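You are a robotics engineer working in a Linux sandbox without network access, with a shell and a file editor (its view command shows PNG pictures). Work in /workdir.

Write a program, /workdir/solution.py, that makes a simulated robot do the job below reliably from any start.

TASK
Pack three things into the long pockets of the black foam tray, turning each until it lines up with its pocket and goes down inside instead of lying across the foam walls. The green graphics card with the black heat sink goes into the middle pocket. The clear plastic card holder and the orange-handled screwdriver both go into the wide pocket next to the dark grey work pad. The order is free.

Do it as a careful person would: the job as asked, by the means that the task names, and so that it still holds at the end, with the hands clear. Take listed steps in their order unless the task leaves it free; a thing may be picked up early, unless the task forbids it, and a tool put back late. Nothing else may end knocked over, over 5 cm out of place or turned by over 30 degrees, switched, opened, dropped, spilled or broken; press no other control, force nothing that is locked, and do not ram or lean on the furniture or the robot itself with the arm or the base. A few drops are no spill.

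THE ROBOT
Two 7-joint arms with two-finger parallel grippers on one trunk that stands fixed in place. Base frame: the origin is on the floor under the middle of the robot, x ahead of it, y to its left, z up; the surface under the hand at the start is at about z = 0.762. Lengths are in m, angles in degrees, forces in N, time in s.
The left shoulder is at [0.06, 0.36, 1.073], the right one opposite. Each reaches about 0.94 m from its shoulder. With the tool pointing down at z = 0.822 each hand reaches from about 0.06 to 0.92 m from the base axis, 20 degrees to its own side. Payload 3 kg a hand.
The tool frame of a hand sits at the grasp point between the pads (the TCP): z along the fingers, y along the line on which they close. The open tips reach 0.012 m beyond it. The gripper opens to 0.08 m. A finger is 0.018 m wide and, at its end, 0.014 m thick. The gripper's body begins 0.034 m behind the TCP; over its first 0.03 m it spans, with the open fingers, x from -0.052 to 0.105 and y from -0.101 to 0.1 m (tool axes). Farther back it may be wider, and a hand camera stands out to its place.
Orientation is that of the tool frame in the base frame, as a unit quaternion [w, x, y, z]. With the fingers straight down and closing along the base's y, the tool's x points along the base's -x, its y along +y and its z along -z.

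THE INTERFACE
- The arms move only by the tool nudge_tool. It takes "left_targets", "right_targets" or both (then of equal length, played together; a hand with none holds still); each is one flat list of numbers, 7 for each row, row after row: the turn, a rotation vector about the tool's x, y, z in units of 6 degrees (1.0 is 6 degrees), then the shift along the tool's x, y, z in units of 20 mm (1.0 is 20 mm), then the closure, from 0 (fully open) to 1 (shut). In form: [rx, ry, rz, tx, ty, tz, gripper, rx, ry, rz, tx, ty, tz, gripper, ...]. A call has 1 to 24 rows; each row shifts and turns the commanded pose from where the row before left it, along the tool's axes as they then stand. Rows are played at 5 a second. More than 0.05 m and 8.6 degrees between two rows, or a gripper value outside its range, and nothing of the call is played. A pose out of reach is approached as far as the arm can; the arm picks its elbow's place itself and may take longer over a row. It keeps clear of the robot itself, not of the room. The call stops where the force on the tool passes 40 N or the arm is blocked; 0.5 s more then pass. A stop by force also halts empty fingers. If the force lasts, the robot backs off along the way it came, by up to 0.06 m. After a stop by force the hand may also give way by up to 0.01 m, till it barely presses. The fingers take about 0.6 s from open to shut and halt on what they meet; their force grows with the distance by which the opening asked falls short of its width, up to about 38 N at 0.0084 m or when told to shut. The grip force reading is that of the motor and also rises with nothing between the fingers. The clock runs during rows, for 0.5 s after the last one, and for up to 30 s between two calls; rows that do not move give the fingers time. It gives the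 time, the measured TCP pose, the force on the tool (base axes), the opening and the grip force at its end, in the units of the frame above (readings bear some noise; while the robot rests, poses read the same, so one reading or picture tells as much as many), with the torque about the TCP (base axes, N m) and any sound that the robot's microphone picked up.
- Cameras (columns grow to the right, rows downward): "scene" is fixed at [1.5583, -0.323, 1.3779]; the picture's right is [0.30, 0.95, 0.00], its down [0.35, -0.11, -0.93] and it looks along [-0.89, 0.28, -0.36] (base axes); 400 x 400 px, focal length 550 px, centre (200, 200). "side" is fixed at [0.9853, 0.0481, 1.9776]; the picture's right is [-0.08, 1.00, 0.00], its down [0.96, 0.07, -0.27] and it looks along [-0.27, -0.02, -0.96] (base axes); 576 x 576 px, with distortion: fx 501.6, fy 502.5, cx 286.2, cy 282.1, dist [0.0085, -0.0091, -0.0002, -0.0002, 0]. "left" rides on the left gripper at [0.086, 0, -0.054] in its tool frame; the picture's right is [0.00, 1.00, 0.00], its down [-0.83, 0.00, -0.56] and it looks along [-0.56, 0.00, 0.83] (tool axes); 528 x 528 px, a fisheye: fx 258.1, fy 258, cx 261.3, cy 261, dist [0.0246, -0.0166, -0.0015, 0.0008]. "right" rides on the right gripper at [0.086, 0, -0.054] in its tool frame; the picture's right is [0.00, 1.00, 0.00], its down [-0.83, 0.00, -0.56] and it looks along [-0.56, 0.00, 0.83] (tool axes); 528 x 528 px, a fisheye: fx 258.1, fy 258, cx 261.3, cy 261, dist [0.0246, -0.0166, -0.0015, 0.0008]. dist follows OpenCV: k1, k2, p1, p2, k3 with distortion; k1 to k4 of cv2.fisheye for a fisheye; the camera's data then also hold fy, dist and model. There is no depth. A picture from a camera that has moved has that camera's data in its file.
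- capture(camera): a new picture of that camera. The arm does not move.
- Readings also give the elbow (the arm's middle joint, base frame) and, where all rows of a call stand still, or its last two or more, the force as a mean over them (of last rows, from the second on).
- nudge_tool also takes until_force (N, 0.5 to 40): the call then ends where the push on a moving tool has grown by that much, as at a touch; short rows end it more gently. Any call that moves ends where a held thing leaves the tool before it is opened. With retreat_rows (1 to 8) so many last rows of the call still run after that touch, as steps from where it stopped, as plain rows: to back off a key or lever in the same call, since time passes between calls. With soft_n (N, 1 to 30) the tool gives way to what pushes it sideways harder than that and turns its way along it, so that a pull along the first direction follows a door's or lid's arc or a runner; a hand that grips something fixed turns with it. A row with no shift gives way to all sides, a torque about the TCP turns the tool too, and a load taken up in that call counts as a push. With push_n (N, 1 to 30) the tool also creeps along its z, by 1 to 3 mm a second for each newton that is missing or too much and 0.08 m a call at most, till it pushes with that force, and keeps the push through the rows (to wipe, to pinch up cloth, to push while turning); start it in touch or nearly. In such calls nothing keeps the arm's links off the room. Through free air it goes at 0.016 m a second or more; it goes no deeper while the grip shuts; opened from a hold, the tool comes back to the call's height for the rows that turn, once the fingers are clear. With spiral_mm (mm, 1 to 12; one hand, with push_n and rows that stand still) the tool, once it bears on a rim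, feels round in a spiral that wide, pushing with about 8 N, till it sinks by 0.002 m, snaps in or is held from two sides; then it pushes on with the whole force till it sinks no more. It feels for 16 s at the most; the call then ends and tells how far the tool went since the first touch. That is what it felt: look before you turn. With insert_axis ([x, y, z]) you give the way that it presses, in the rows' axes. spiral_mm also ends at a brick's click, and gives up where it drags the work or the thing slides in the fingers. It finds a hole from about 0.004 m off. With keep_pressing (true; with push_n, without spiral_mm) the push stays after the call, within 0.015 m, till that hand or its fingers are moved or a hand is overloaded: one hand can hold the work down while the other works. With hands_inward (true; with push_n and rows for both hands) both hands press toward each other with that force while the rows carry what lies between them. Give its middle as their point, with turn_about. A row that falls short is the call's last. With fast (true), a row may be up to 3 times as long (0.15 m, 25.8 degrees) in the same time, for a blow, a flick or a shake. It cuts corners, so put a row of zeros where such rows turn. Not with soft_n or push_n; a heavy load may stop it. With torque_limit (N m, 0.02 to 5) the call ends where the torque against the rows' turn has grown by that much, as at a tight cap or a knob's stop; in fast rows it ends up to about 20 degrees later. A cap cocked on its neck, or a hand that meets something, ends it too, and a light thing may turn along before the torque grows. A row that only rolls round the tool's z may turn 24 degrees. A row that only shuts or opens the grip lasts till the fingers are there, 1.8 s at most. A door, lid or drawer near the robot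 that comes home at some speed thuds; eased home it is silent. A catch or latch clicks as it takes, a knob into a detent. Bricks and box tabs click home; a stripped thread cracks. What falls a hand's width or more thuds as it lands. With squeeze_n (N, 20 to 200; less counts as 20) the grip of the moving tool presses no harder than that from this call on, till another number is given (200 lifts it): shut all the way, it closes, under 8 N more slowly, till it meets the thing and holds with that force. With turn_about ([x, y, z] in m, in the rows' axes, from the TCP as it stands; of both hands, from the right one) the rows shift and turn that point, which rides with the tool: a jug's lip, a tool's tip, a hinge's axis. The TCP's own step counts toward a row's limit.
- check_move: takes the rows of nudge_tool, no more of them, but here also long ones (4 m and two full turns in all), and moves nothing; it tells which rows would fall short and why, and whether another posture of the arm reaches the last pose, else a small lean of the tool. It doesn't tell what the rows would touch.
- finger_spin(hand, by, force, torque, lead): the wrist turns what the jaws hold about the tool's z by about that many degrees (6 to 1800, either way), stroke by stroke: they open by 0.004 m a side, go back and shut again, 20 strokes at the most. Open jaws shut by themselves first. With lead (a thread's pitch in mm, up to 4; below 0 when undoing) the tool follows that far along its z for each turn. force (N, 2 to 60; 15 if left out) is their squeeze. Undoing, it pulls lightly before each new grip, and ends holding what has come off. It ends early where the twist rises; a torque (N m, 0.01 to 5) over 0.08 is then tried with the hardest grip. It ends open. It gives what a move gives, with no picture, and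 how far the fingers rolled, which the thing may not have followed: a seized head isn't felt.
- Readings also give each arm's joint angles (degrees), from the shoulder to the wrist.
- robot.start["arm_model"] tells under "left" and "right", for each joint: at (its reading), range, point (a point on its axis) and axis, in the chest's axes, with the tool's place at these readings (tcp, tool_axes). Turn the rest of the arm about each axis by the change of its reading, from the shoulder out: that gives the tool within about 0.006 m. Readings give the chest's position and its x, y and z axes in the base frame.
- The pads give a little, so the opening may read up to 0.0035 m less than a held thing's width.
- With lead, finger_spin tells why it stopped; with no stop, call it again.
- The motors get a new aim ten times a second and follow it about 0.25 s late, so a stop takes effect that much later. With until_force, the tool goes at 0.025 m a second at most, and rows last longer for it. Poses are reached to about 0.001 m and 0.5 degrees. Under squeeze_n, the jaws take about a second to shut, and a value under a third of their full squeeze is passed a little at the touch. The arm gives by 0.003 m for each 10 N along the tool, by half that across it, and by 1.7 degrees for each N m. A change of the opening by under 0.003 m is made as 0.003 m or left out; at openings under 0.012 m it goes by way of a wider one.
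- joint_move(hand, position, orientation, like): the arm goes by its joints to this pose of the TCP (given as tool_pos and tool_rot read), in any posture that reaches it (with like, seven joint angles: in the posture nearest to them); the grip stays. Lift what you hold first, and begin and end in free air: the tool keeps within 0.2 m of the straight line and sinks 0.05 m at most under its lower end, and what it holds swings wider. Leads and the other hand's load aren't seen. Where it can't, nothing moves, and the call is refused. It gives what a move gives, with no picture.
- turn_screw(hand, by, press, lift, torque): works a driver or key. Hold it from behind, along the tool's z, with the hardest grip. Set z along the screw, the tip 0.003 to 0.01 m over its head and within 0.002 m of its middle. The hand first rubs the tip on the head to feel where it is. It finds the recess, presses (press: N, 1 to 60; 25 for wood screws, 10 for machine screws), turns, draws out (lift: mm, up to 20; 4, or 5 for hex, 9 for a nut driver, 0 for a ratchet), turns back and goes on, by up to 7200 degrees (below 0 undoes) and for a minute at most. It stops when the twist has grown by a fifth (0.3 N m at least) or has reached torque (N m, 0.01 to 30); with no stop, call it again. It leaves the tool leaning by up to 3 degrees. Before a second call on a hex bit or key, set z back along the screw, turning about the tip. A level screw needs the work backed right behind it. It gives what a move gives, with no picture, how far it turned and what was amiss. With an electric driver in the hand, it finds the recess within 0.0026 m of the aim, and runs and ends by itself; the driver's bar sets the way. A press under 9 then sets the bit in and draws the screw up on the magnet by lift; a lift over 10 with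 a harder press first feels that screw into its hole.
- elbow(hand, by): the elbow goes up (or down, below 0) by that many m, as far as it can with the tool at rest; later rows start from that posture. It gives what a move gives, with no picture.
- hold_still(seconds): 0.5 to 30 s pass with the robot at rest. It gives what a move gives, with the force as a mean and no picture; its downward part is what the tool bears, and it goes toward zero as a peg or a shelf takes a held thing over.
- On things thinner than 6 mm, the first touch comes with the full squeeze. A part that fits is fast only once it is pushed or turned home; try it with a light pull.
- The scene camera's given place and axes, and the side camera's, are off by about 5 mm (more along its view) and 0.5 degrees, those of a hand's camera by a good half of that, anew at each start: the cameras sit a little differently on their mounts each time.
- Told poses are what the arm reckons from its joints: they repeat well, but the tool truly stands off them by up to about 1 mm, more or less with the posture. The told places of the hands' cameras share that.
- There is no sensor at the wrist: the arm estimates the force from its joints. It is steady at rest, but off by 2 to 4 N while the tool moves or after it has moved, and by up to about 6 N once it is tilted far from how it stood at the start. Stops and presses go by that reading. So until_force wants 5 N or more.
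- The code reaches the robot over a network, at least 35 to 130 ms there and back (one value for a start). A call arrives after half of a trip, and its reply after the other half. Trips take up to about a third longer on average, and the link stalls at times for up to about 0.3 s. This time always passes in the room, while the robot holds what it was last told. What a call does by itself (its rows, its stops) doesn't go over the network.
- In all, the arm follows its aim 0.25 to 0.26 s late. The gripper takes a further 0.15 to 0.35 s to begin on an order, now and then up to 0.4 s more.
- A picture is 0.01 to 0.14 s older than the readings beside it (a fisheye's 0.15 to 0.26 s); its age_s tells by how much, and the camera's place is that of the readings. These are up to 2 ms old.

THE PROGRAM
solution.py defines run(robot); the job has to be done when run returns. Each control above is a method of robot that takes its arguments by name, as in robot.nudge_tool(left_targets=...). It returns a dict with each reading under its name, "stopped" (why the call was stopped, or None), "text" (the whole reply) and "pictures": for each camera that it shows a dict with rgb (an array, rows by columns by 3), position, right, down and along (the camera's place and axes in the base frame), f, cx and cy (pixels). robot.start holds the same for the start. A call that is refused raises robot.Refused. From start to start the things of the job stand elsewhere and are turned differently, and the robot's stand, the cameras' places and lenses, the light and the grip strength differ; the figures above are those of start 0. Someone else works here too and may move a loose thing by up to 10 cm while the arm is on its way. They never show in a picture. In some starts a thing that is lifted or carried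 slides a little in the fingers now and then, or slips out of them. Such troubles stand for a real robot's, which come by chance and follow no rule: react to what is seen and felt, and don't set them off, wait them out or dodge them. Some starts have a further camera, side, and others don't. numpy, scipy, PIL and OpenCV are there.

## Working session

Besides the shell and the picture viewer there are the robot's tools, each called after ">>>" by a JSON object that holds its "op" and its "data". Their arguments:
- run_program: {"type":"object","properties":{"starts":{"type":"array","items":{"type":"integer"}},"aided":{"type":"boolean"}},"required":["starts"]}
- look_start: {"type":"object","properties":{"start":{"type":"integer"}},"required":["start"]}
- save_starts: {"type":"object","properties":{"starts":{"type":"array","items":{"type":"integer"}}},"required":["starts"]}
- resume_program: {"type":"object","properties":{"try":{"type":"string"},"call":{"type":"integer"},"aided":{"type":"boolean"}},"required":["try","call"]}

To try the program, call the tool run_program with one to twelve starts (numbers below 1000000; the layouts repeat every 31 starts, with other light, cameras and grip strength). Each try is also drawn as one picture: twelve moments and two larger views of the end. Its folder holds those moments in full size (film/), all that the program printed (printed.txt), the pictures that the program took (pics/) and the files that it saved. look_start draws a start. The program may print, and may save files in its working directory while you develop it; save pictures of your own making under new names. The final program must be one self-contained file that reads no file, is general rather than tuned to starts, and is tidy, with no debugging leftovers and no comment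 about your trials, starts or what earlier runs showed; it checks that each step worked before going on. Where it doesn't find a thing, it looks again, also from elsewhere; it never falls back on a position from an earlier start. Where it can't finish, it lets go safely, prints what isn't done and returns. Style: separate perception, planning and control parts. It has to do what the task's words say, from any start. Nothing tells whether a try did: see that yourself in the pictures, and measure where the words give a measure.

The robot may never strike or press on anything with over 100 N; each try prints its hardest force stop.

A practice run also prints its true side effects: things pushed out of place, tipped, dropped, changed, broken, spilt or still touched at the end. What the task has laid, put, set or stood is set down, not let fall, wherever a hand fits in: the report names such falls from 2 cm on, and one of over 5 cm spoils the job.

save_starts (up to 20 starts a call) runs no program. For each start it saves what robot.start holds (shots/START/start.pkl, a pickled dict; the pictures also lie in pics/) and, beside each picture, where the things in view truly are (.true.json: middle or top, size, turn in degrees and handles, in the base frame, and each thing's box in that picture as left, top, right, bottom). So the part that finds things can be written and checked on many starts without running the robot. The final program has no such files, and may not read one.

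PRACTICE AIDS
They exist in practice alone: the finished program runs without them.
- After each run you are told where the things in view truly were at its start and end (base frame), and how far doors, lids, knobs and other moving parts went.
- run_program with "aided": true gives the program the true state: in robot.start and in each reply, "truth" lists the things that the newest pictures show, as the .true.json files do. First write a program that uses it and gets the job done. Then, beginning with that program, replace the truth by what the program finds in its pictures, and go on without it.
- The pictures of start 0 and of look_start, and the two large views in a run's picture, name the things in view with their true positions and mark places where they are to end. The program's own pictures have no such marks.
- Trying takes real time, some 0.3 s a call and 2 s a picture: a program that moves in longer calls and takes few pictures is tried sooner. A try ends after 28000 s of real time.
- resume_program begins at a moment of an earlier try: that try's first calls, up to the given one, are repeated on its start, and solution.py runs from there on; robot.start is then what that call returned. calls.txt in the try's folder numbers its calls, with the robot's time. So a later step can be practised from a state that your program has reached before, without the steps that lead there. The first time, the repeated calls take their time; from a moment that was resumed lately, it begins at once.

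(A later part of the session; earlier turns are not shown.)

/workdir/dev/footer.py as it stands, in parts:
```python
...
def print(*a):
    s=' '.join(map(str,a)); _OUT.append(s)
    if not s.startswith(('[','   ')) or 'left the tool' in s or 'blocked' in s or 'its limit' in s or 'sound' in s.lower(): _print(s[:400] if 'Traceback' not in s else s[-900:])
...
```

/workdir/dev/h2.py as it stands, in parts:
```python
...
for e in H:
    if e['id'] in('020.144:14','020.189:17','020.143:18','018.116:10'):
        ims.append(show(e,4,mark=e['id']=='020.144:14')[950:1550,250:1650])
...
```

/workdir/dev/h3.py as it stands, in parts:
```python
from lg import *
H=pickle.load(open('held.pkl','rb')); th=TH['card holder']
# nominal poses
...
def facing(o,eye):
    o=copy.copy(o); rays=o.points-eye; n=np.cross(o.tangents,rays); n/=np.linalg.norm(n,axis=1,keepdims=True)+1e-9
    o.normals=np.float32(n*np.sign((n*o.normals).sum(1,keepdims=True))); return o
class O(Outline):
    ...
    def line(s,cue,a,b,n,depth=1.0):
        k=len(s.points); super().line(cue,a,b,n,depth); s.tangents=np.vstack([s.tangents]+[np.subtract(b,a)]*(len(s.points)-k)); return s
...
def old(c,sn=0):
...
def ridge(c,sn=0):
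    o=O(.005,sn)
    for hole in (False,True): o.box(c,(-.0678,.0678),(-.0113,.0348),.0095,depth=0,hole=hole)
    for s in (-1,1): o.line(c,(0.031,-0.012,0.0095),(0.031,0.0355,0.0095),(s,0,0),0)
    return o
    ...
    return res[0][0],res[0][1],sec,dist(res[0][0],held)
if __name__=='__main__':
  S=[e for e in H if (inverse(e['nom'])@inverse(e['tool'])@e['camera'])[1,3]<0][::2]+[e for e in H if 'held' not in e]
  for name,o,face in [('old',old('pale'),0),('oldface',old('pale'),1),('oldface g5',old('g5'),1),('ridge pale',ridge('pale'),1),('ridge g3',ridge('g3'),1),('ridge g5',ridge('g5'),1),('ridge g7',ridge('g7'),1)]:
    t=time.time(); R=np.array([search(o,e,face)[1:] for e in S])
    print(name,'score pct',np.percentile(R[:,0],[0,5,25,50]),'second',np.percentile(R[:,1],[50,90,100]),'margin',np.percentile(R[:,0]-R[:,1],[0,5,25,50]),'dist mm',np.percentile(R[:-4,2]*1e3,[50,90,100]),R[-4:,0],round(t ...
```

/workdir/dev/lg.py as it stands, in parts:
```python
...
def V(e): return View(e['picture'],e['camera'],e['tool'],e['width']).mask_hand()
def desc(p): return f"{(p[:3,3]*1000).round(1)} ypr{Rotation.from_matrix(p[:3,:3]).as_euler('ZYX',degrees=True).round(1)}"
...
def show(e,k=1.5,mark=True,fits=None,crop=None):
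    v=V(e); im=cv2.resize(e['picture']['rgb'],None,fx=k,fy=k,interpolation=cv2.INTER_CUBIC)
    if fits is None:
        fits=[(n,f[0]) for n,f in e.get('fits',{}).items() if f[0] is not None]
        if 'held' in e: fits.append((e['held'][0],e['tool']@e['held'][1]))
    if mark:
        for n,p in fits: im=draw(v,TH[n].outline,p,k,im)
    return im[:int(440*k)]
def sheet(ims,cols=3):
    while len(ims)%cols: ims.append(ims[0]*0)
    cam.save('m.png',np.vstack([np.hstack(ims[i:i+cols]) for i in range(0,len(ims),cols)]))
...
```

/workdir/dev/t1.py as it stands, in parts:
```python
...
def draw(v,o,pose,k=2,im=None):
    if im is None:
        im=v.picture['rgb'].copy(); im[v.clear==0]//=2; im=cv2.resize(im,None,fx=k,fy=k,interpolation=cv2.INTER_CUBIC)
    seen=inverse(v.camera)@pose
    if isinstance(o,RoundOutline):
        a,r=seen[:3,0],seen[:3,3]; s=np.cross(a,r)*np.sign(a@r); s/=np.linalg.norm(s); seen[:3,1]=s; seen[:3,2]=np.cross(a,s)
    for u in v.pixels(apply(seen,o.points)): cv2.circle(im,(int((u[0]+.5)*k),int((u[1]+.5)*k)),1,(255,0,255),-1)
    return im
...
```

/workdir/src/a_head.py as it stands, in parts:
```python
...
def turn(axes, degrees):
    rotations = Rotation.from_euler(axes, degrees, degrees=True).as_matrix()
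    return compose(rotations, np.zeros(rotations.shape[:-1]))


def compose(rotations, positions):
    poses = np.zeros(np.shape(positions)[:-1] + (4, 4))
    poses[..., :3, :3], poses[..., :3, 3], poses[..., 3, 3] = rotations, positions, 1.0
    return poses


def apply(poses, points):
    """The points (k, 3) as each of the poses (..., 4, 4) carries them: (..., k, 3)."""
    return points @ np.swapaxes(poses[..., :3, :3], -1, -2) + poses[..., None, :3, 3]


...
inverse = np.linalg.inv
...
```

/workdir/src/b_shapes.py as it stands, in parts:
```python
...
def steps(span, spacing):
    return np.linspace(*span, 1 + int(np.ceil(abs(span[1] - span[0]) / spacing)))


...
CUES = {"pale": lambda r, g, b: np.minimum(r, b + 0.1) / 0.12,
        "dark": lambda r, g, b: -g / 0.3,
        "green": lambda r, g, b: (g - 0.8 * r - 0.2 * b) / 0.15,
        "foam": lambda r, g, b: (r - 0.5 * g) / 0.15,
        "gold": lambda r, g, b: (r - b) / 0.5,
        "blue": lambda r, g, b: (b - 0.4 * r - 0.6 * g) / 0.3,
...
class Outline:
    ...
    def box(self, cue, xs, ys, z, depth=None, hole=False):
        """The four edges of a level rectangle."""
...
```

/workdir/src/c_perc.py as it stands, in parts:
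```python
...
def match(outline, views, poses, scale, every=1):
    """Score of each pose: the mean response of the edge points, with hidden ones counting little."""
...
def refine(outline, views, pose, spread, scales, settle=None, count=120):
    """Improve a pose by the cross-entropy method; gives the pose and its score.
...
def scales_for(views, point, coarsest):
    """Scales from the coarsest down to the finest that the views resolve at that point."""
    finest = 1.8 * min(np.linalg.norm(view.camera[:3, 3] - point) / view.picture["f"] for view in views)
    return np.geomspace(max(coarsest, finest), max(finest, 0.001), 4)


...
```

```bash
cd /workdir/dev; cat > h4.py <<'E'
from h3 import *
def dist(a,b): return np.linalg.norm(apply(a,th.corners)-apply(b,th.corners),axis=-1).mean(-1)
def fit6(o,v,held,slide,deg,skew,side=.0004):
    def about_pads(poses,_):
        return compose(poses[:,:3,:3]@held[:3,:3].T,poses[:,:3,3]-held[:3,3])@held,0.
    return refine(o,[v],held,(slide,side,slide,skew,deg,skew),scales_for([v],held[:3,3],max(.003,1.3*slide)),about_pads)
def search(o,e,face,skew=2.5):
    v=V(e); v.camera=inverse(v.tool)@v.camera; held=e['nom']
    if face: o=facing(o,(inverse(held)@v.camera)[:3,3])
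    T=np.array(list(itertools.product(steps((-.02,.02),.003),steps((-.009,.024),.003),steps((-42,42),6),(-4,0,4))))
    poses=compose(turn('yx',T[:,2:])[:,:3,:3],np.c_[T[:,0],0*T[:,0],T[:,1]])@held
    sc=match(o,[v],poses,.003,2); order=np.argsort(-sc); res=[]; cand=poses[order[:1500]]
    while len(cand) and len(res)<4:
        res.append(fit6(o,v,cand[0],.002,4,skew)); cand=cand[dist(cand[0],cand)>.008]
    res.sort(key=lambda r:-r[1]); sec=max([s for p,s in res if dist(p,res[0][0])>.007]+[0])
    return res[0][0],res[0][1],sec,dist(res[0][0],held)
if __name__=='__main__':
  S=[e for e in H if (inverse(e['nom'])@inverse(e['tool'])@e['camera'])[1,3]<0][::2]+[e for e in H if 'held' not in e]
  for name,o,face in [('old',old('pale'),0),('oldface',old('pale'),1),('oldface g5',old('g5'),1),('oldface g7',old('g7'),1),('ridge g5',ridge('g5'),1)]:
    t=time.time(); RR=[search(o,e,face) for e in S]; R=np.array([r[1:] for r in RR])
    print(name,'score pct',np.percentile(R[:,0],[0,5,25,50]),'second',np.percentile(R[:,1],[50,90,100]),'margin',np.percentile(R[:,0]-R[:,1],[0,5,25,50]),'dist mm',np.percentile(R[:-4,2]*1e3,[50,90,100]),R[-4:,0],round(time.time()-t),flush=True)
    if name=='oldface g5':
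        ims=[]
        for i in np.argsort(R[:,0])[:8].tolist()+[-4,-3,-2,-1]:
            e=S[i]; print(e['id'],R[i],desc(RR[i][0]@inverse(e['nom'])))
            im=show(e,2,fits=[('card holder',e['tool']@RR[i][0])])[440:860,130:930].copy(); im=cv2.resize(im,None,fx=.8,fy=.8,interpolation=cv2.INTER_AREA); cv2.putText(im,f"{e['id']} {R[i,0]:.2f}",(5,20),0,.6,(255,255,0),1); ims.append(im)
        sheet(ims,3)
E
python h4.py 2>&1 | tail -22
```

```text
old score pct [0.25 0.31 0.45 0.55] second [0.37 0.47 0.6 ] margin [0.   0.02 0.08 0.16] dist mm [ 1.33  7.19 17.48] [0.39 0.25 0.42 0.31] 9
oldface score pct [0.26 0.35 0.48 0.59] second [0.43 0.55 0.58] margin [0.01 0.01 0.06 0.13] dist mm [ 1.78 17.3  37.98] [0.55 0.35 0.46 0.39] 9
oldface g5 score pct [0.3  0.41 0.54 0.62] second [0.45 0.57 0.61] margin [0.01 0.02 0.07 0.13] dist mm [ 1.41  7.1  37.87] [0.6  0.4  0.45 0.41] 9
016.14:10 [0.3  0.28 0.02] [-7.3 -1.  18.9] ypr[-2.2  7.3 -4.4]
018.116:10 [0.4  0.4  0.03] [10.7 -0.4 -5.3] ypr[-14.4  35.6 -13.9]
018.116:10 [0.41 0.37 0.04] [ 17.8  -2.  -13. ] ypr[-11.9  36.6 -11.5]
020.189:14 [0.41 0.4  0.02] [ 5.7 -0.5  3.4] ypr[ 2.7 18.2 -4.2]
020.143:18 [0.45 0.38 0.01] [-0.6  0.4  3.6] ypr[-0.2 16.6 -0.8]
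020.189:19 [0.46 0.45 0.  ] [-1.2 -0.1  0.4] ypr[-1.2  0.6 -1.3]
020.189:11 [0.47 0.44 0.  ] [-1.6 -0.3  0.6] ypr[ 0.3  0.7 -0.4]
018.116:16 [0.48 0.34 0.  ] [ 4.5 -0.2  0.6] ypr[-2.7 -1.9  0.3]
016.1:19 [0.6  0.57 0.01] [-1.3  0.3  6.1] ypr[ 0.5  3.7 -2.5]
018.116:10 [0.4  0.4  0.03] [10.7 -0.4 -5.3] ypr[-14.4  35.6 -13.9]
020.143:18 [0.45 0.38 0.01] [-0.6  0.4  3.6] ypr[-0.2 16.6 -0.8]
020.189:14 [0.41 0.4  0.02] [ 5.7 -0.5  3.4] ypr[ 2.7 18.2 -4.2]
oldface g7 score pct [0.3  0.41 0.53 0.62] second [0.45 0.56 0.59] margin [0.   0.02 0.07 0.11] dist mm [ 1.24  9.34 37.67] [0.62 0.41 0.35 0.42] 9
ridge g5 score pct [0.36 0.42 0.58 0.64] second [0.52 0.73 0.81] margin [0.   0.01 0.04 0.08] dist mm [ 2.75 19.98 23.8 ] [0.66 0.5  0.42 0.48] 8
```

View /workdir/dev/m.png

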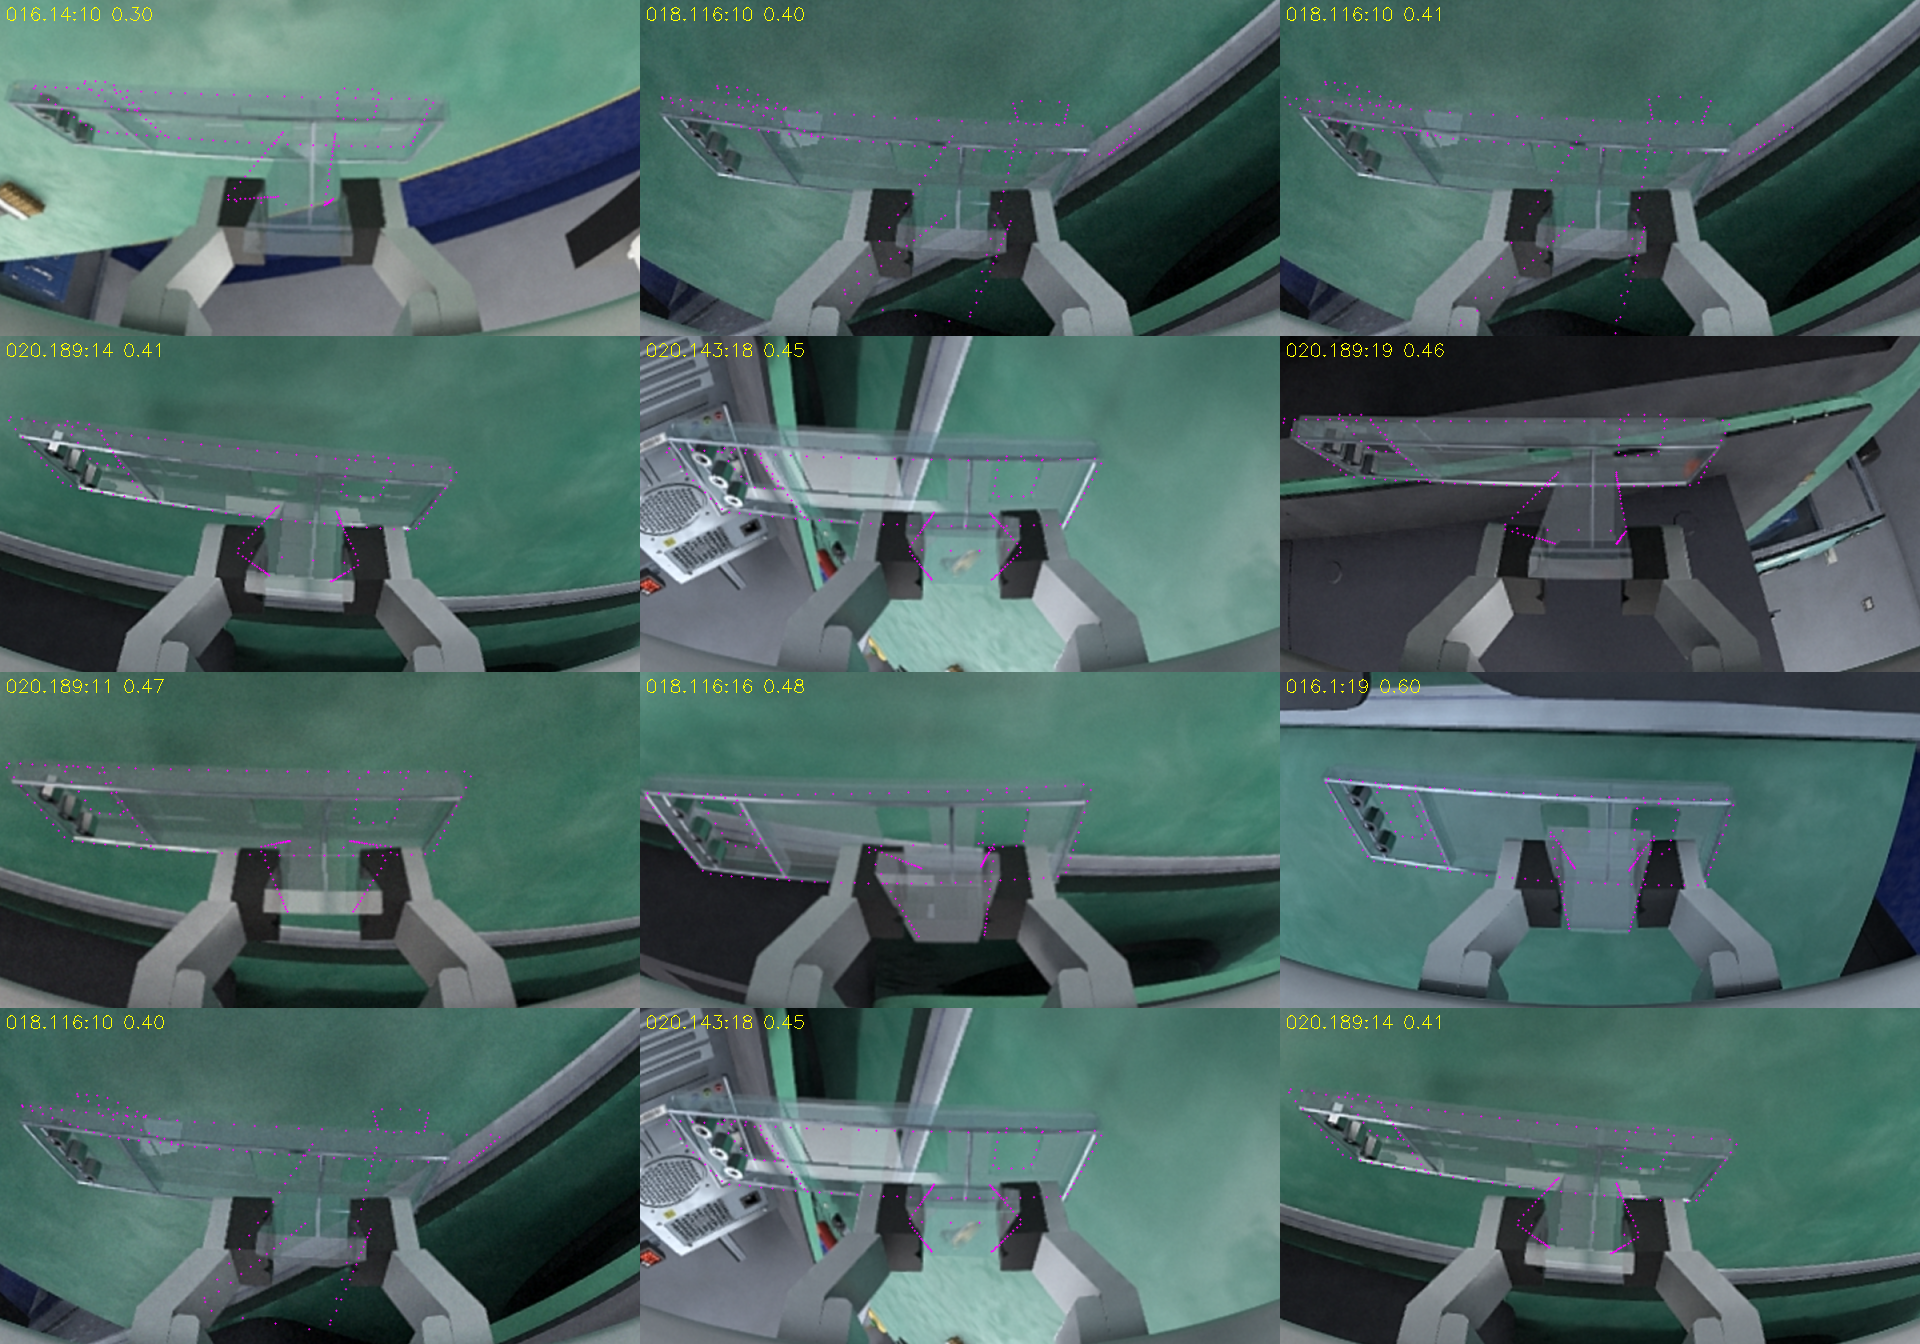

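```bash
cd /workdir/dev; cat > h5.py <<'E'
from h4 import *
def thick(c,eye,ridge2=True,rib=True,holes=True,strip_=True,c2=None):
    plate, strip = ((-0.0678, 0.0678), (-0.0113, 0.0348)), (-0.0392, -0.019)
    tip, ends = (-0.038, 0.044), ((0.033, 0.031), (0.033, 0.005))
    o=O(.005,0); (x0,x1),(y0,y1)=plate; c2=c2 or c
    for a,b,n in (((x0,y0),(x1,y0),(0,-1)),((x0,y1),(x1,y1),(0,1)),((x0,y0),(x0,y1),(-1,0)),((x1,y0),(x1,y1),(1,0))):
        n=np.r_[n,0.]; a=np.r_[a,0.]; b=np.r_[b,0.]; up=np.array([0,0,.0095])
        if (eye-a)@n>0.01:
            o.line(c,a+.0007*n,b+.0007*n,n+(0,0,-1),.01)
            o.line(c2,a+up,b+up,-n+(0,0,1),0)
            if ridge2: o.line(c2,a+up,b+up,n+(0,0,-1),0)
        else:
            o.line(c2,a+up,b+up,n+(0,0,1),0)
            if ridge2: o.line(c2,a+up,b+up,n+(0,0,1),.01)
    o.line(c2,(0.031,-0.012,0.0095),(0.031,0.0355,0.0095),(1,0,0),0)
    if rib:
        for s in (-1,1): o.line(c2,(-0.031,-0.012,0.0095),(-0.031,0.0355,0.0095),(s,0,0),0)
    if holes:
        for xs in ((-0.0535, -0.04), (0.04, 0.0535)): o.box(c, xs, (-0.002, 0.0255), 0.002, hole=True)
    if strip_:
        o.line(c, (strip[0], *tip), (strip[1], *tip), (0, -1, 0))
        for (x, side), end in itertools.product(zip(strip, (-1, 1)), ends): o.line(c, (x, *tip), (x, *end), (side, 0, 0), 0.01)
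    return o
def eye(e): return (inverse(e['nom'])@inverse(e['tool'])@e['camera'])[:3,3]
if __name__=='__main__':
  S=[e for e in H if eye(e)[1]<0 and 'held' in e][::2]+[e for e in H if e['id'] in('016.14:10','020.189:17','020.189:11','020.189:19')]+[e for e in H if 'held' not in e]
  for name,k in [('g5',dict(c='g5')),('pale',dict(c='pale')),('g7',dict(c='g7')),('g5 r1',dict(c='g5',ridge2=False)),('g5 norib',dict(c='g5',rib=False)),('g5 nohole',dict(c='g5',holes=False)),('g5 nostrip',dict(c='g5',strip_=False))]:
    t=time.time(); OO=[thick(eye=eye(e),**k) for e in S]; RR=[search(o,e,1) for o,e in zip(OO,S)]; R=np.array([r[1:] for r in RR])
    print(name,'score pct',np.percentile(R[:,0],[0,5,25,50]),'second',np.percentile(R[:,1],[50,90,100]),'margin',np.percentile(R[:,0]-R[:,1],[0,5,25,50]),'dist mm',np.percentile(R[:-8,2]*1e3,[50,90,100]),R[-8:,0],round(time.time()-t),flush=True)
    if name=='g5':
        ims=[]
        for i in np.argsort(-R[:-8,2])[:4].tolist()+list(range(-8,0)):
            e=S[i]; print(e['id'],R[i],desc(RR[i][0]@inverse(e['nom'])))
            im=draw(V(e),OO[i],e['tool']@RR[i][0],2,cv2.resize(e['picture']['rgb'],None,fx=2,fy=2))[440:860,130:930].copy(); im=cv2.resize(im,None,fx=.8,fy=.8,interpolation=cv2.INTER_AREA); cv2.putText(im,f"{e['id']} {R[i,0]:.2f}",(5,20),0,.6,(255,255,0),1); ims.append(im)
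        sheet(ims,3)
E
python h5.py 2>&1 | tail -22
```

```text
g5 score pct [0.22 0.37 0.49 0.61] second [0.44 0.51 0.57] margin [0.   0.02 0.07 0.14] dist mm [ 1.14  7.72 22.75] [0.33 0.56 0.48 0.63 0.57 0.45 0.37 0.56] 14
020.189:17 [0.48 0.44 0.02] [-22.2  -1.5  17.1] ypr[ 0.7 12.5  1.5]
020.143:15 [0.22 0.21 0.02] [-20.   -0.3  10.3] ypr[ 1.9  5.2 -4.5]
020.144:15 [0.48 0.46 0.02] [-12.9   0.2   5.5] ypr[ 0.1 35.1  0.3]
017.111:11 [0.44 0.38 0.01] [13.2 -0.3 -8.5] ypr[ -0.7 -15.9  -0.6]
016.14:10 [0.33 0.26 0.03] [-21.5   0.2  24.5] ypr[-1.2 16.  -3.4]
020.189:11 [0.56 0.   0.01] [-12.7  -0.5   2.7] ypr[ 1.6  7.  -0.1]
020.189:17 [0.48 0.45 0.02] [-22.3  -1.2  17.2] ypr[ 1.  12.5  1.7]
020.189:19 [0.63 0.44 0.01] [-16.8   1.4   7.8] ypr[0.2 7.4 0. ]
016.1:19 [0.57 0.54 0.01] [-0.8 -1.   4.8] ypr[ 0.1  4.4 -3.1]
018.116:10 [0.45 0.41 0.01] [-1.1 -0.7  1.7] ypr[ 0.9 16.1 -3.3]
020.143:18 [0.37 0.28 0.03] [-18.4  -0.4  23.5] ypr[-0.2 17.9 -2.8]
020.189:14 [0.56 0.47 0.02] [-3.5  0.2  5.4] ypr[ 1.8 23.1 -4.2]
pale score pct [0.28 0.31 0.42 0.55] second [0.4  0.5  0.55] margin [0.   0.01 0.05 0.12] dist mm [ 1.16 19.96 28.81] [0.3  0.45 0.4  0.64 0.53 0.35 0.38 0.42] 14
g7 score pct [0.34 0.41 0.52 0.59] second [0.44 0.5  0.55] margin [0.01 0.03 0.09 0.16] dist mm [ 1.06  3.36 22.98] [0.34 0.58 0.49 0.61 0.6  0.47 0.39 0.59] 14
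g5 r1 score pct [0.27 0.4  0.48 0.6 ] second [0.39 0.5  0.58] margin [0.01 0.02 0.08 0.15] dist mm [ 1.8  11.9  24.86] [0.27 0.55 0.48 0.63 0.52 0.43 0.33 0.54] 11
g5 norib score pct [0.26 0.44 0.52 0.63] second [0.45 0.54 0.67] margin [0.   0.02 0.07 0.15] dist mm [ 1.1  10.74 23.3 ] [0.31 0.58 0.52 0.63 0.62 0.45 0.36 0.57] 12
g5 nohole score pct [0.31 0.42 0.52 0.62] second [0.49 0.59 0.64] margin [0.   0.01 0.04 0.09] dist mm [ 1.37 24.09 33.26] [0.33 0.62 0.51 0.67 0.61 0.5  0.41 0.62] 13
g5 nostrip score pct [0.25 0.44 0.54 0.62] second [0.47 0.57 0.64] margin [0.   0.01 0.04 0.13] dist mm [ 1.36 12.74 29.35] [0.38 0.62 0.57 0.68 0.61 0.49 0.44 0.6 ] 12
```

View /workdir/dev/m.png

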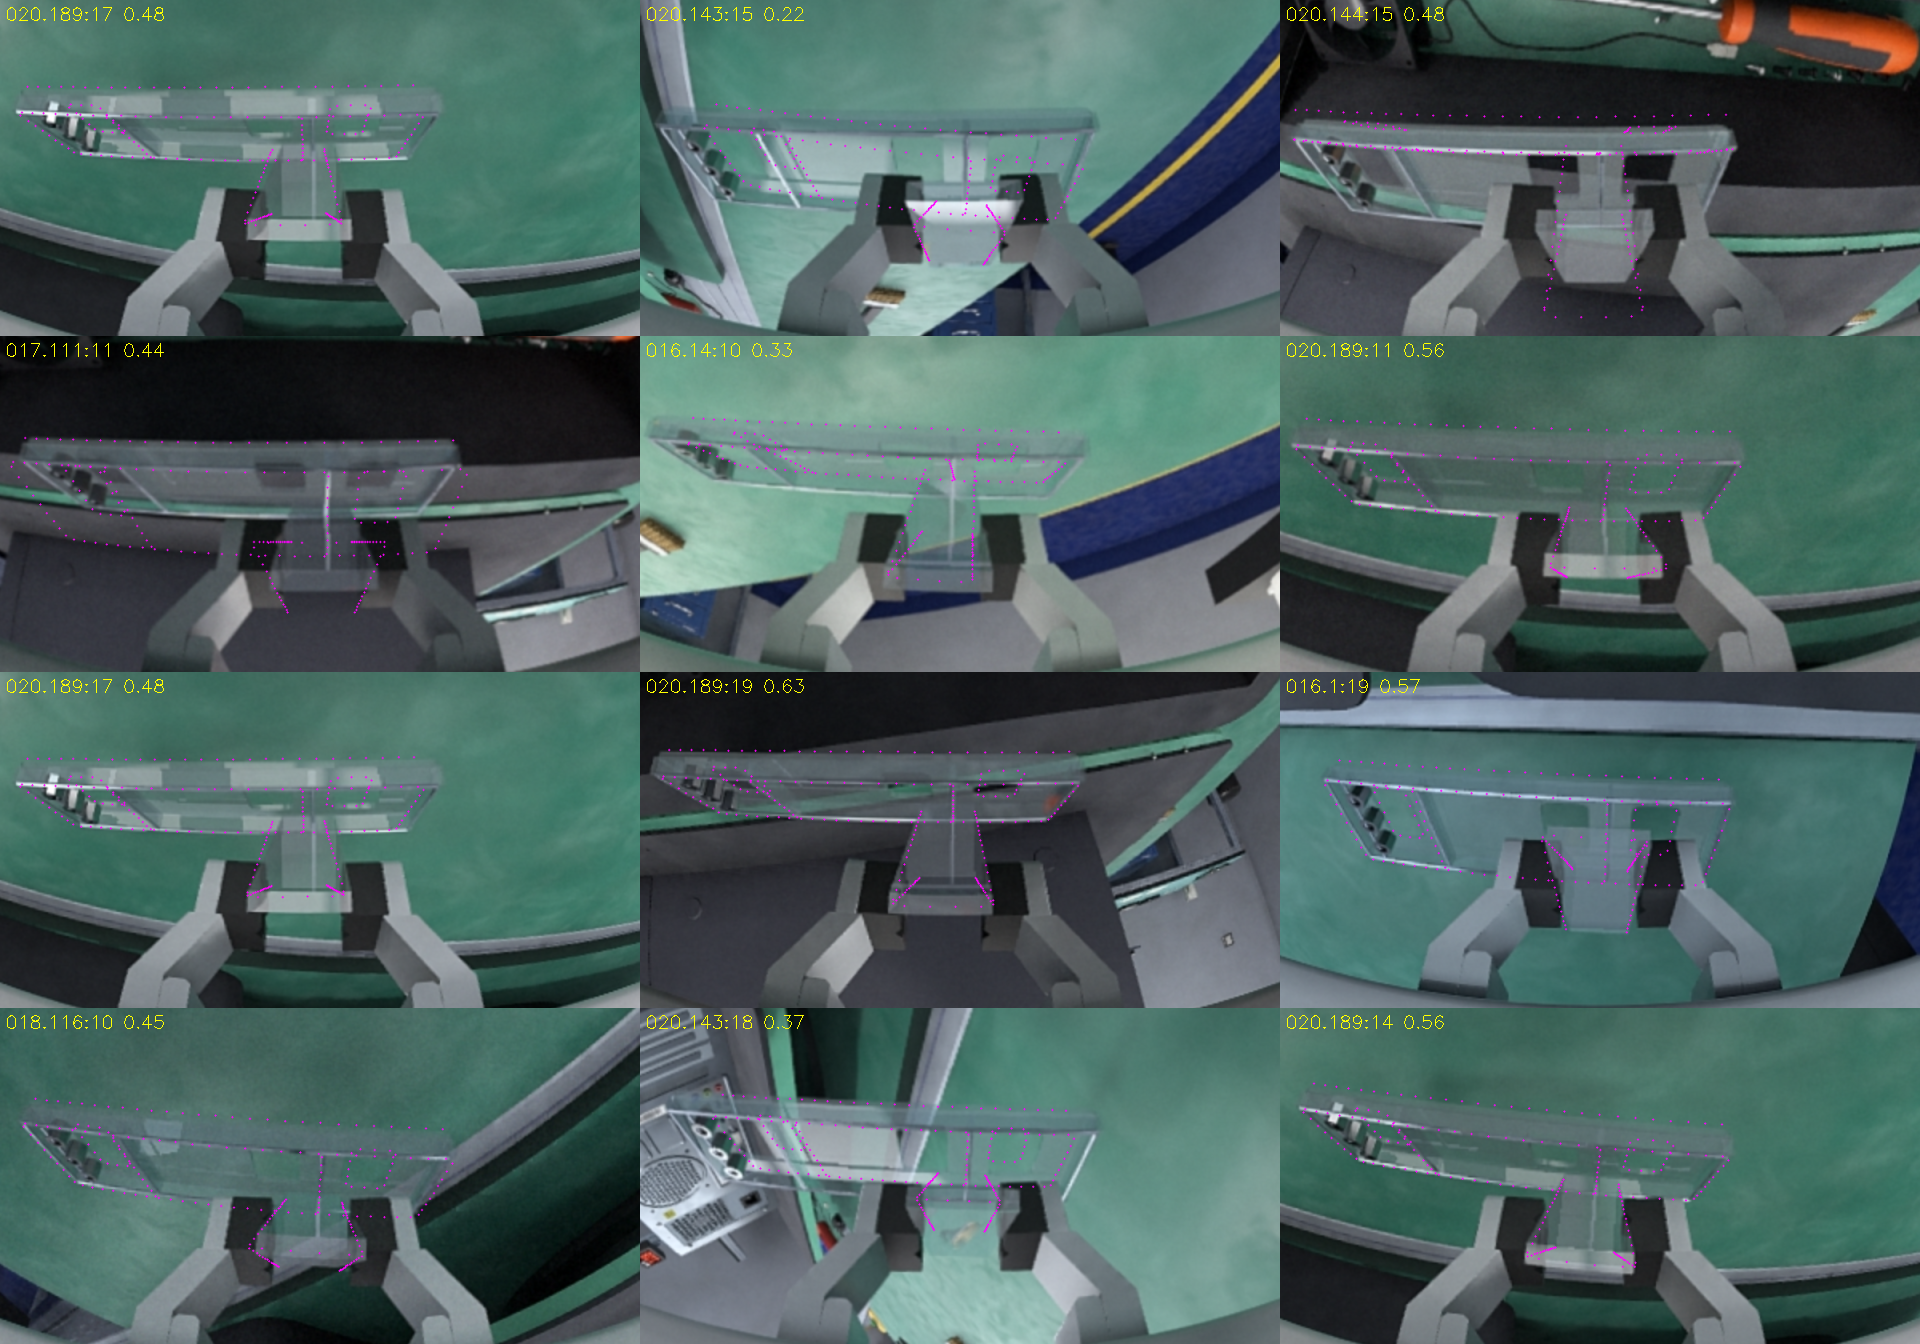

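```bash
cd /workdir/dev; cat > h6.py <<'E'
from h4 import *
def eye(e): return (inverse(e['nom'])@inverse(e['tool'])@e['camera'])[:3,3]
P0=dict(x0=-.0678,x1=.0678,y0=-.0113,y1=.0348,top=.0095,bot=.001,r1=.031,r2=-.031,sx0=-.0392,sx1=-.019)
def thick(eye,P=P0,c='g7',c2='g7',mode=0):
    g=type('P',(),P); strip=(g.sx0,g.sx1)
    tip, ends = (-0.038, 0.044), ((0.033, 0.031), (0.033, 0.005))
    o=O(.005,0); x0,x1,y0,y1=g.x0,g.x1,g.y0,g.y1
    for a,b,n in (((x0,y0),(x1,y0),(0,-1)),((x0,y1),(x1,y1),(0,1)),((x0,y0),(x0,y1),(-1,0)),((x1,y0),(x1,y1),(1,0))):
        n=np.r_[n,0.]; a=np.r_[a,0.]; b=np.r_[b,0.]; up=np.array([0,0,g.top]); lo=np.array([0,0,g.bot])
        if (eye-a)@n>0.01:
            o.line(c,a+lo+.0007*n,b+lo+.0007*n,n+(0,0,-1),.01)
            o.line(c2,a+up,b+up,-n+(0,0,1),0)
            if mode!=1: o.line(c2,a+up,b+up,n+(0,0,-1),0)
        else:
            o.line(c2,a+up,b+up,n+(0,0,1),0)
            if mode==0: o.line(c,a+up,b+up,n+(0,0,1),.01)
            if mode==2: o.line(c2,a+up,b+up,-n-(0,0,1),0)
    for r in (g.r1,g.r2):
        for s in (-1,1): o.line(c2,(r,y0,g.top),(r,y1,g.top),(s,0,0),0)
    for xs in ((-0.0535, -0.04), (0.04, 0.0535)): o.box(c, xs, (-0.002, 0.0255), 0.002, hole=True)
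    o.line(c, (strip[0], *tip), (strip[1], *tip), (0, -1, 0))
    for (x, side), end in itertools.product(zip(strip, (-1, 1)), ends): o.line(c, (x, *tip), (x, *end), (side, 0, 0), 0.01)
    return o
def TV(e):
    v=V(e); v.camera=inverse(v.tool)@v.camera; return v
if __name__=='__main__':
    S=[e for e in H if 'held' in e and '189' not in e['id'] and '016.14' not in e['id']][::3]; VV=[TV(e) for e in S]; P=dict(P0); poses=[e['nom'] for e in S]
    for it in range(3):
        poses=[fit6(facing(thick(eye(e),P),eye(e)),v,p,.001,2,1)[0] for e,v,p in zip(S,VV,poses)]
        for k in P:
            ds=np.linspace(-.002,.002,9)
            sc=[np.mean([match(facing(thick(eye(e),{**P,k:P[k]+d}),eye(e)),[v],p[None],.001)[0] for e,v,p in zip(S,VV,poses)]) for d in ds]
            P[k]=round(P[k]+ds[np.argmax(sc)],4)
        print(P,max(sc),np.median([err(p,e['nom']) for p,e in zip(poses,S)],0),flush=True)
E
time python h6.py 2>&1 | tail -22
```

```text
{'x0': np.float64(-0.0673), 'x1': np.float64(0.0688), 'y0': np.float64(-0.0113), 'y1': np.float64(0.0348), 'top': np.float64(0.0095), 'bot': np.float64(0.0015), 'r1': np.float64(0.0305), 'r2': np.float64(-0.031), 'sx0': np.float64(-0.0387), 'sx1': np.float64(-0.019)} 0.6265146295045682 [-0.48  0.04 -0.13  0.05 -0.5  -0.12]
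{'x0': np.float64(-0.0673), 'x1': np.float64(0.0688), 'y0': np.float64(-0.0113), 'y1': np.float64(0.0348), 'top': np.float64(0.0095), 'bot': np.float64(0.0015), 'r1': np.float64(0.0305), 'r2': np.float64(-0.031), 'sx0': np.float64(-0.0387), 'sx1': np.float64(-0.019)} 0.6347479854869545 [-0.6   0.22  0.1   0.18 -0.29 -0.09]
{'x0': np.float64(-0.0673), 'x1': np.float64(0.0688), 'y0': np.float64(-0.0113), 'y1': np.float64(0.0348), 'top': np.float64(0.0095), 'bot': np.float64(0.0015), 'r1': np.float64(0.0305), 'r2': np.float64(-0.031), 'sx0': np.float64(-0.0382), 'sx1': np.float64(-0.019)} 0.6349802376505784 [-0.62  0.16  0.21  0.13 -0.29 -0.06]
real	1m2.670s
user	1m1.810s
sys	0m0.452s
```

```bash
cd /workdir/dev; cat > h7.py <<'E'
from h6 import *
P={'x0':-0.0673,'x1':0.0688,'y0':-0.0113,'y1':0.0348,'top':0.0095,'bot':0.0015,'r1':0.0305,'r2':-0.031,'sx0':-0.0385,'sx1':-0.019}
CUES['g85']=lambda r,g,b:((r+b)/2-.85*g)/.04
CUES['g1']=lambda r,g,b:((r+b)/2-g)/.04
CUES['g7w']=lambda r,g,b:((r+b)/2-.7*g)/.025
CUES['r8']=lambda r,g,b:(.75*r+.25*b-.8*g)/.045
HARD=('016.14:10','020.189:17','020.189:11','020.189:19','020.143:15','020.144:15','017.111:11','016.1:19','018.116:10','020.143:18','020.189:14')
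S=[e for e in H if eye(e)[1]<0 and 'held' in e and e['id'] not in HARD][::2]+[e for e in H if e['id'] in HARD]; n=len(HARD)
if __name__=='__main__':
  print([e['id'] for e in S[-n:]])
  for name,k in [(c+str(m),dict(c=c,c2=c,mode=m)) for c,m in (('g7',0),('g7',1),('g7',2),('g85',0),('g85',2),('g1',0),('g7w',0),('r8',0))]:
    t=time.time(); OO=[thick(eye(e),P,**k) for e in S]; RR=[search(o,e,1) for o,e in zip(OO,S)]; R=np.array([r[1:] for r in RR])
    print(name,'score',np.percentile(R[:,0],[0,5,25,50]),'second',np.percentile(R[:,1],[50,90,100]),'margin',np.percentile(R[:,0]-R[:,1],[0,5,25,50]),'dist',np.percentile(R[:-n,2]*1e3,[50,90,100]),'\n   ',R[-n:,0],R[-n:,2]*1e3,flush=True)
E
time python h7.py 2>&1 | tail -22
```

```text
['016.1:19', '016.14:10', '017.111:11', '018.116:10', '020.143:15', '020.143:18', '020.144:15', '020.189:11', '020.189:14', '020.189:17', '020.189:19']
g70 score [0.33 0.45 0.58 0.62] second [0.46 0.52 0.57] margin [0.02 0.05 0.13 0.17] dist [1.01 2.85 7.  ] 
    [0.62 0.33 0.38 0.49 0.45 0.41 0.52 0.6  0.6  0.5  0.6 ] [ 7.09 30.17 14.55 12.    0.93 11.18 18.38  9.57 16.91 22.58 13.45]
g71 score [0.26 0.43 0.57 0.61] second [0.39 0.47 0.55] margin [0.01 0.05 0.17 0.22] dist [ 1.23  2.97 10.07] 
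    [0.58 0.26 0.43 0.48 0.32 0.41 0.54 0.57 0.57 0.49 0.59] [ 7.8  30.68  9.12 11.68  6.56 11.43  2.24 10.24 16.94 17.12 14.12]
g72 score [0.34 0.39 0.51 0.57] second [0.37 0.47 0.55] margin [0.04 0.08 0.13 0.21] dist [1.69 2.88 8.35] 
    [0.58 0.39 0.5  0.45 0.39 0.38 0.55 0.52 0.47 0.34 0.5 ] [ 8.92 11.35  2.49 12.16  1.89 11.52  1.68  9.86 17.41 25.06 14.68]
g850 score [0.39 0.45 0.53 0.59] second [0.42 0.5  0.54] margin [0.   0.02 0.11 0.16] dist [ 1.11 11.   28.25] 
    [0.66 0.49 0.39 0.53 0.5  0.39 0.4  0.64 0.64 0.56 0.5 ] [ 7.57 10.43  9.35 11.77  1.03 11.08 21.35  9.44 16.87 16.91 12.99]
g852 score [0.27 0.37 0.48 0.53] second [0.33 0.46 0.53] margin [0.   0.03 0.12 0.18] dist [ 1.74  3.73 20.83] 
    [0.59 0.46 0.27 0.49 0.45 0.37 0.47 0.55 0.51 0.37 0.41] [ 8.43 11.11 17.22 12.34  1.86 11.59  1.75 10.34 17.51 23.2  14.23]
g10 score [0.21 0.23 0.27 0.47] second [0.36 0.46 0.52] margin [0.   0.01 0.02 0.05] dist [22.08 29.44 54.38] 
    [0.63 0.54 0.34 0.52 0.51 0.31 0.21 0.62 0.64 0.59 0.23] [ 7.94 10.22 12.   11.8   0.96 30.55 24.77  9.83 16.96 16.84 17.41]
g7w0 score [0.46 0.52 0.67 0.71] second [0.55 0.62 0.67] margin [0.   0.05 0.12 0.16] dist [ 1.24  4.04 11.7 ] 
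    [0.72 0.46 0.46 0.57 0.54 0.48 0.61 0.69 0.68 0.57 0.69] [ 6.97 30.78 13.96 11.94  0.89 10.89 18.1   9.39 16.79 22.61 13.73]
r80 score [0.38 0.44 0.57 0.62] second [0.43 0.53 0.58] margin [0.01 0.03 0.13 0.19] dist [1.06 2.57 8.85] 
    [0.65 0.38 0.38 0.52 0.48 0.39 0.45 0.63 0.64 0.53 0.53] [ 7.09 30.42  8.98 12.08  0.95 11.13 12.67  9.81 16.84 22.51 13.09]
real	1m50.489s
user	1m47.341s
sys	0m1.932s
```

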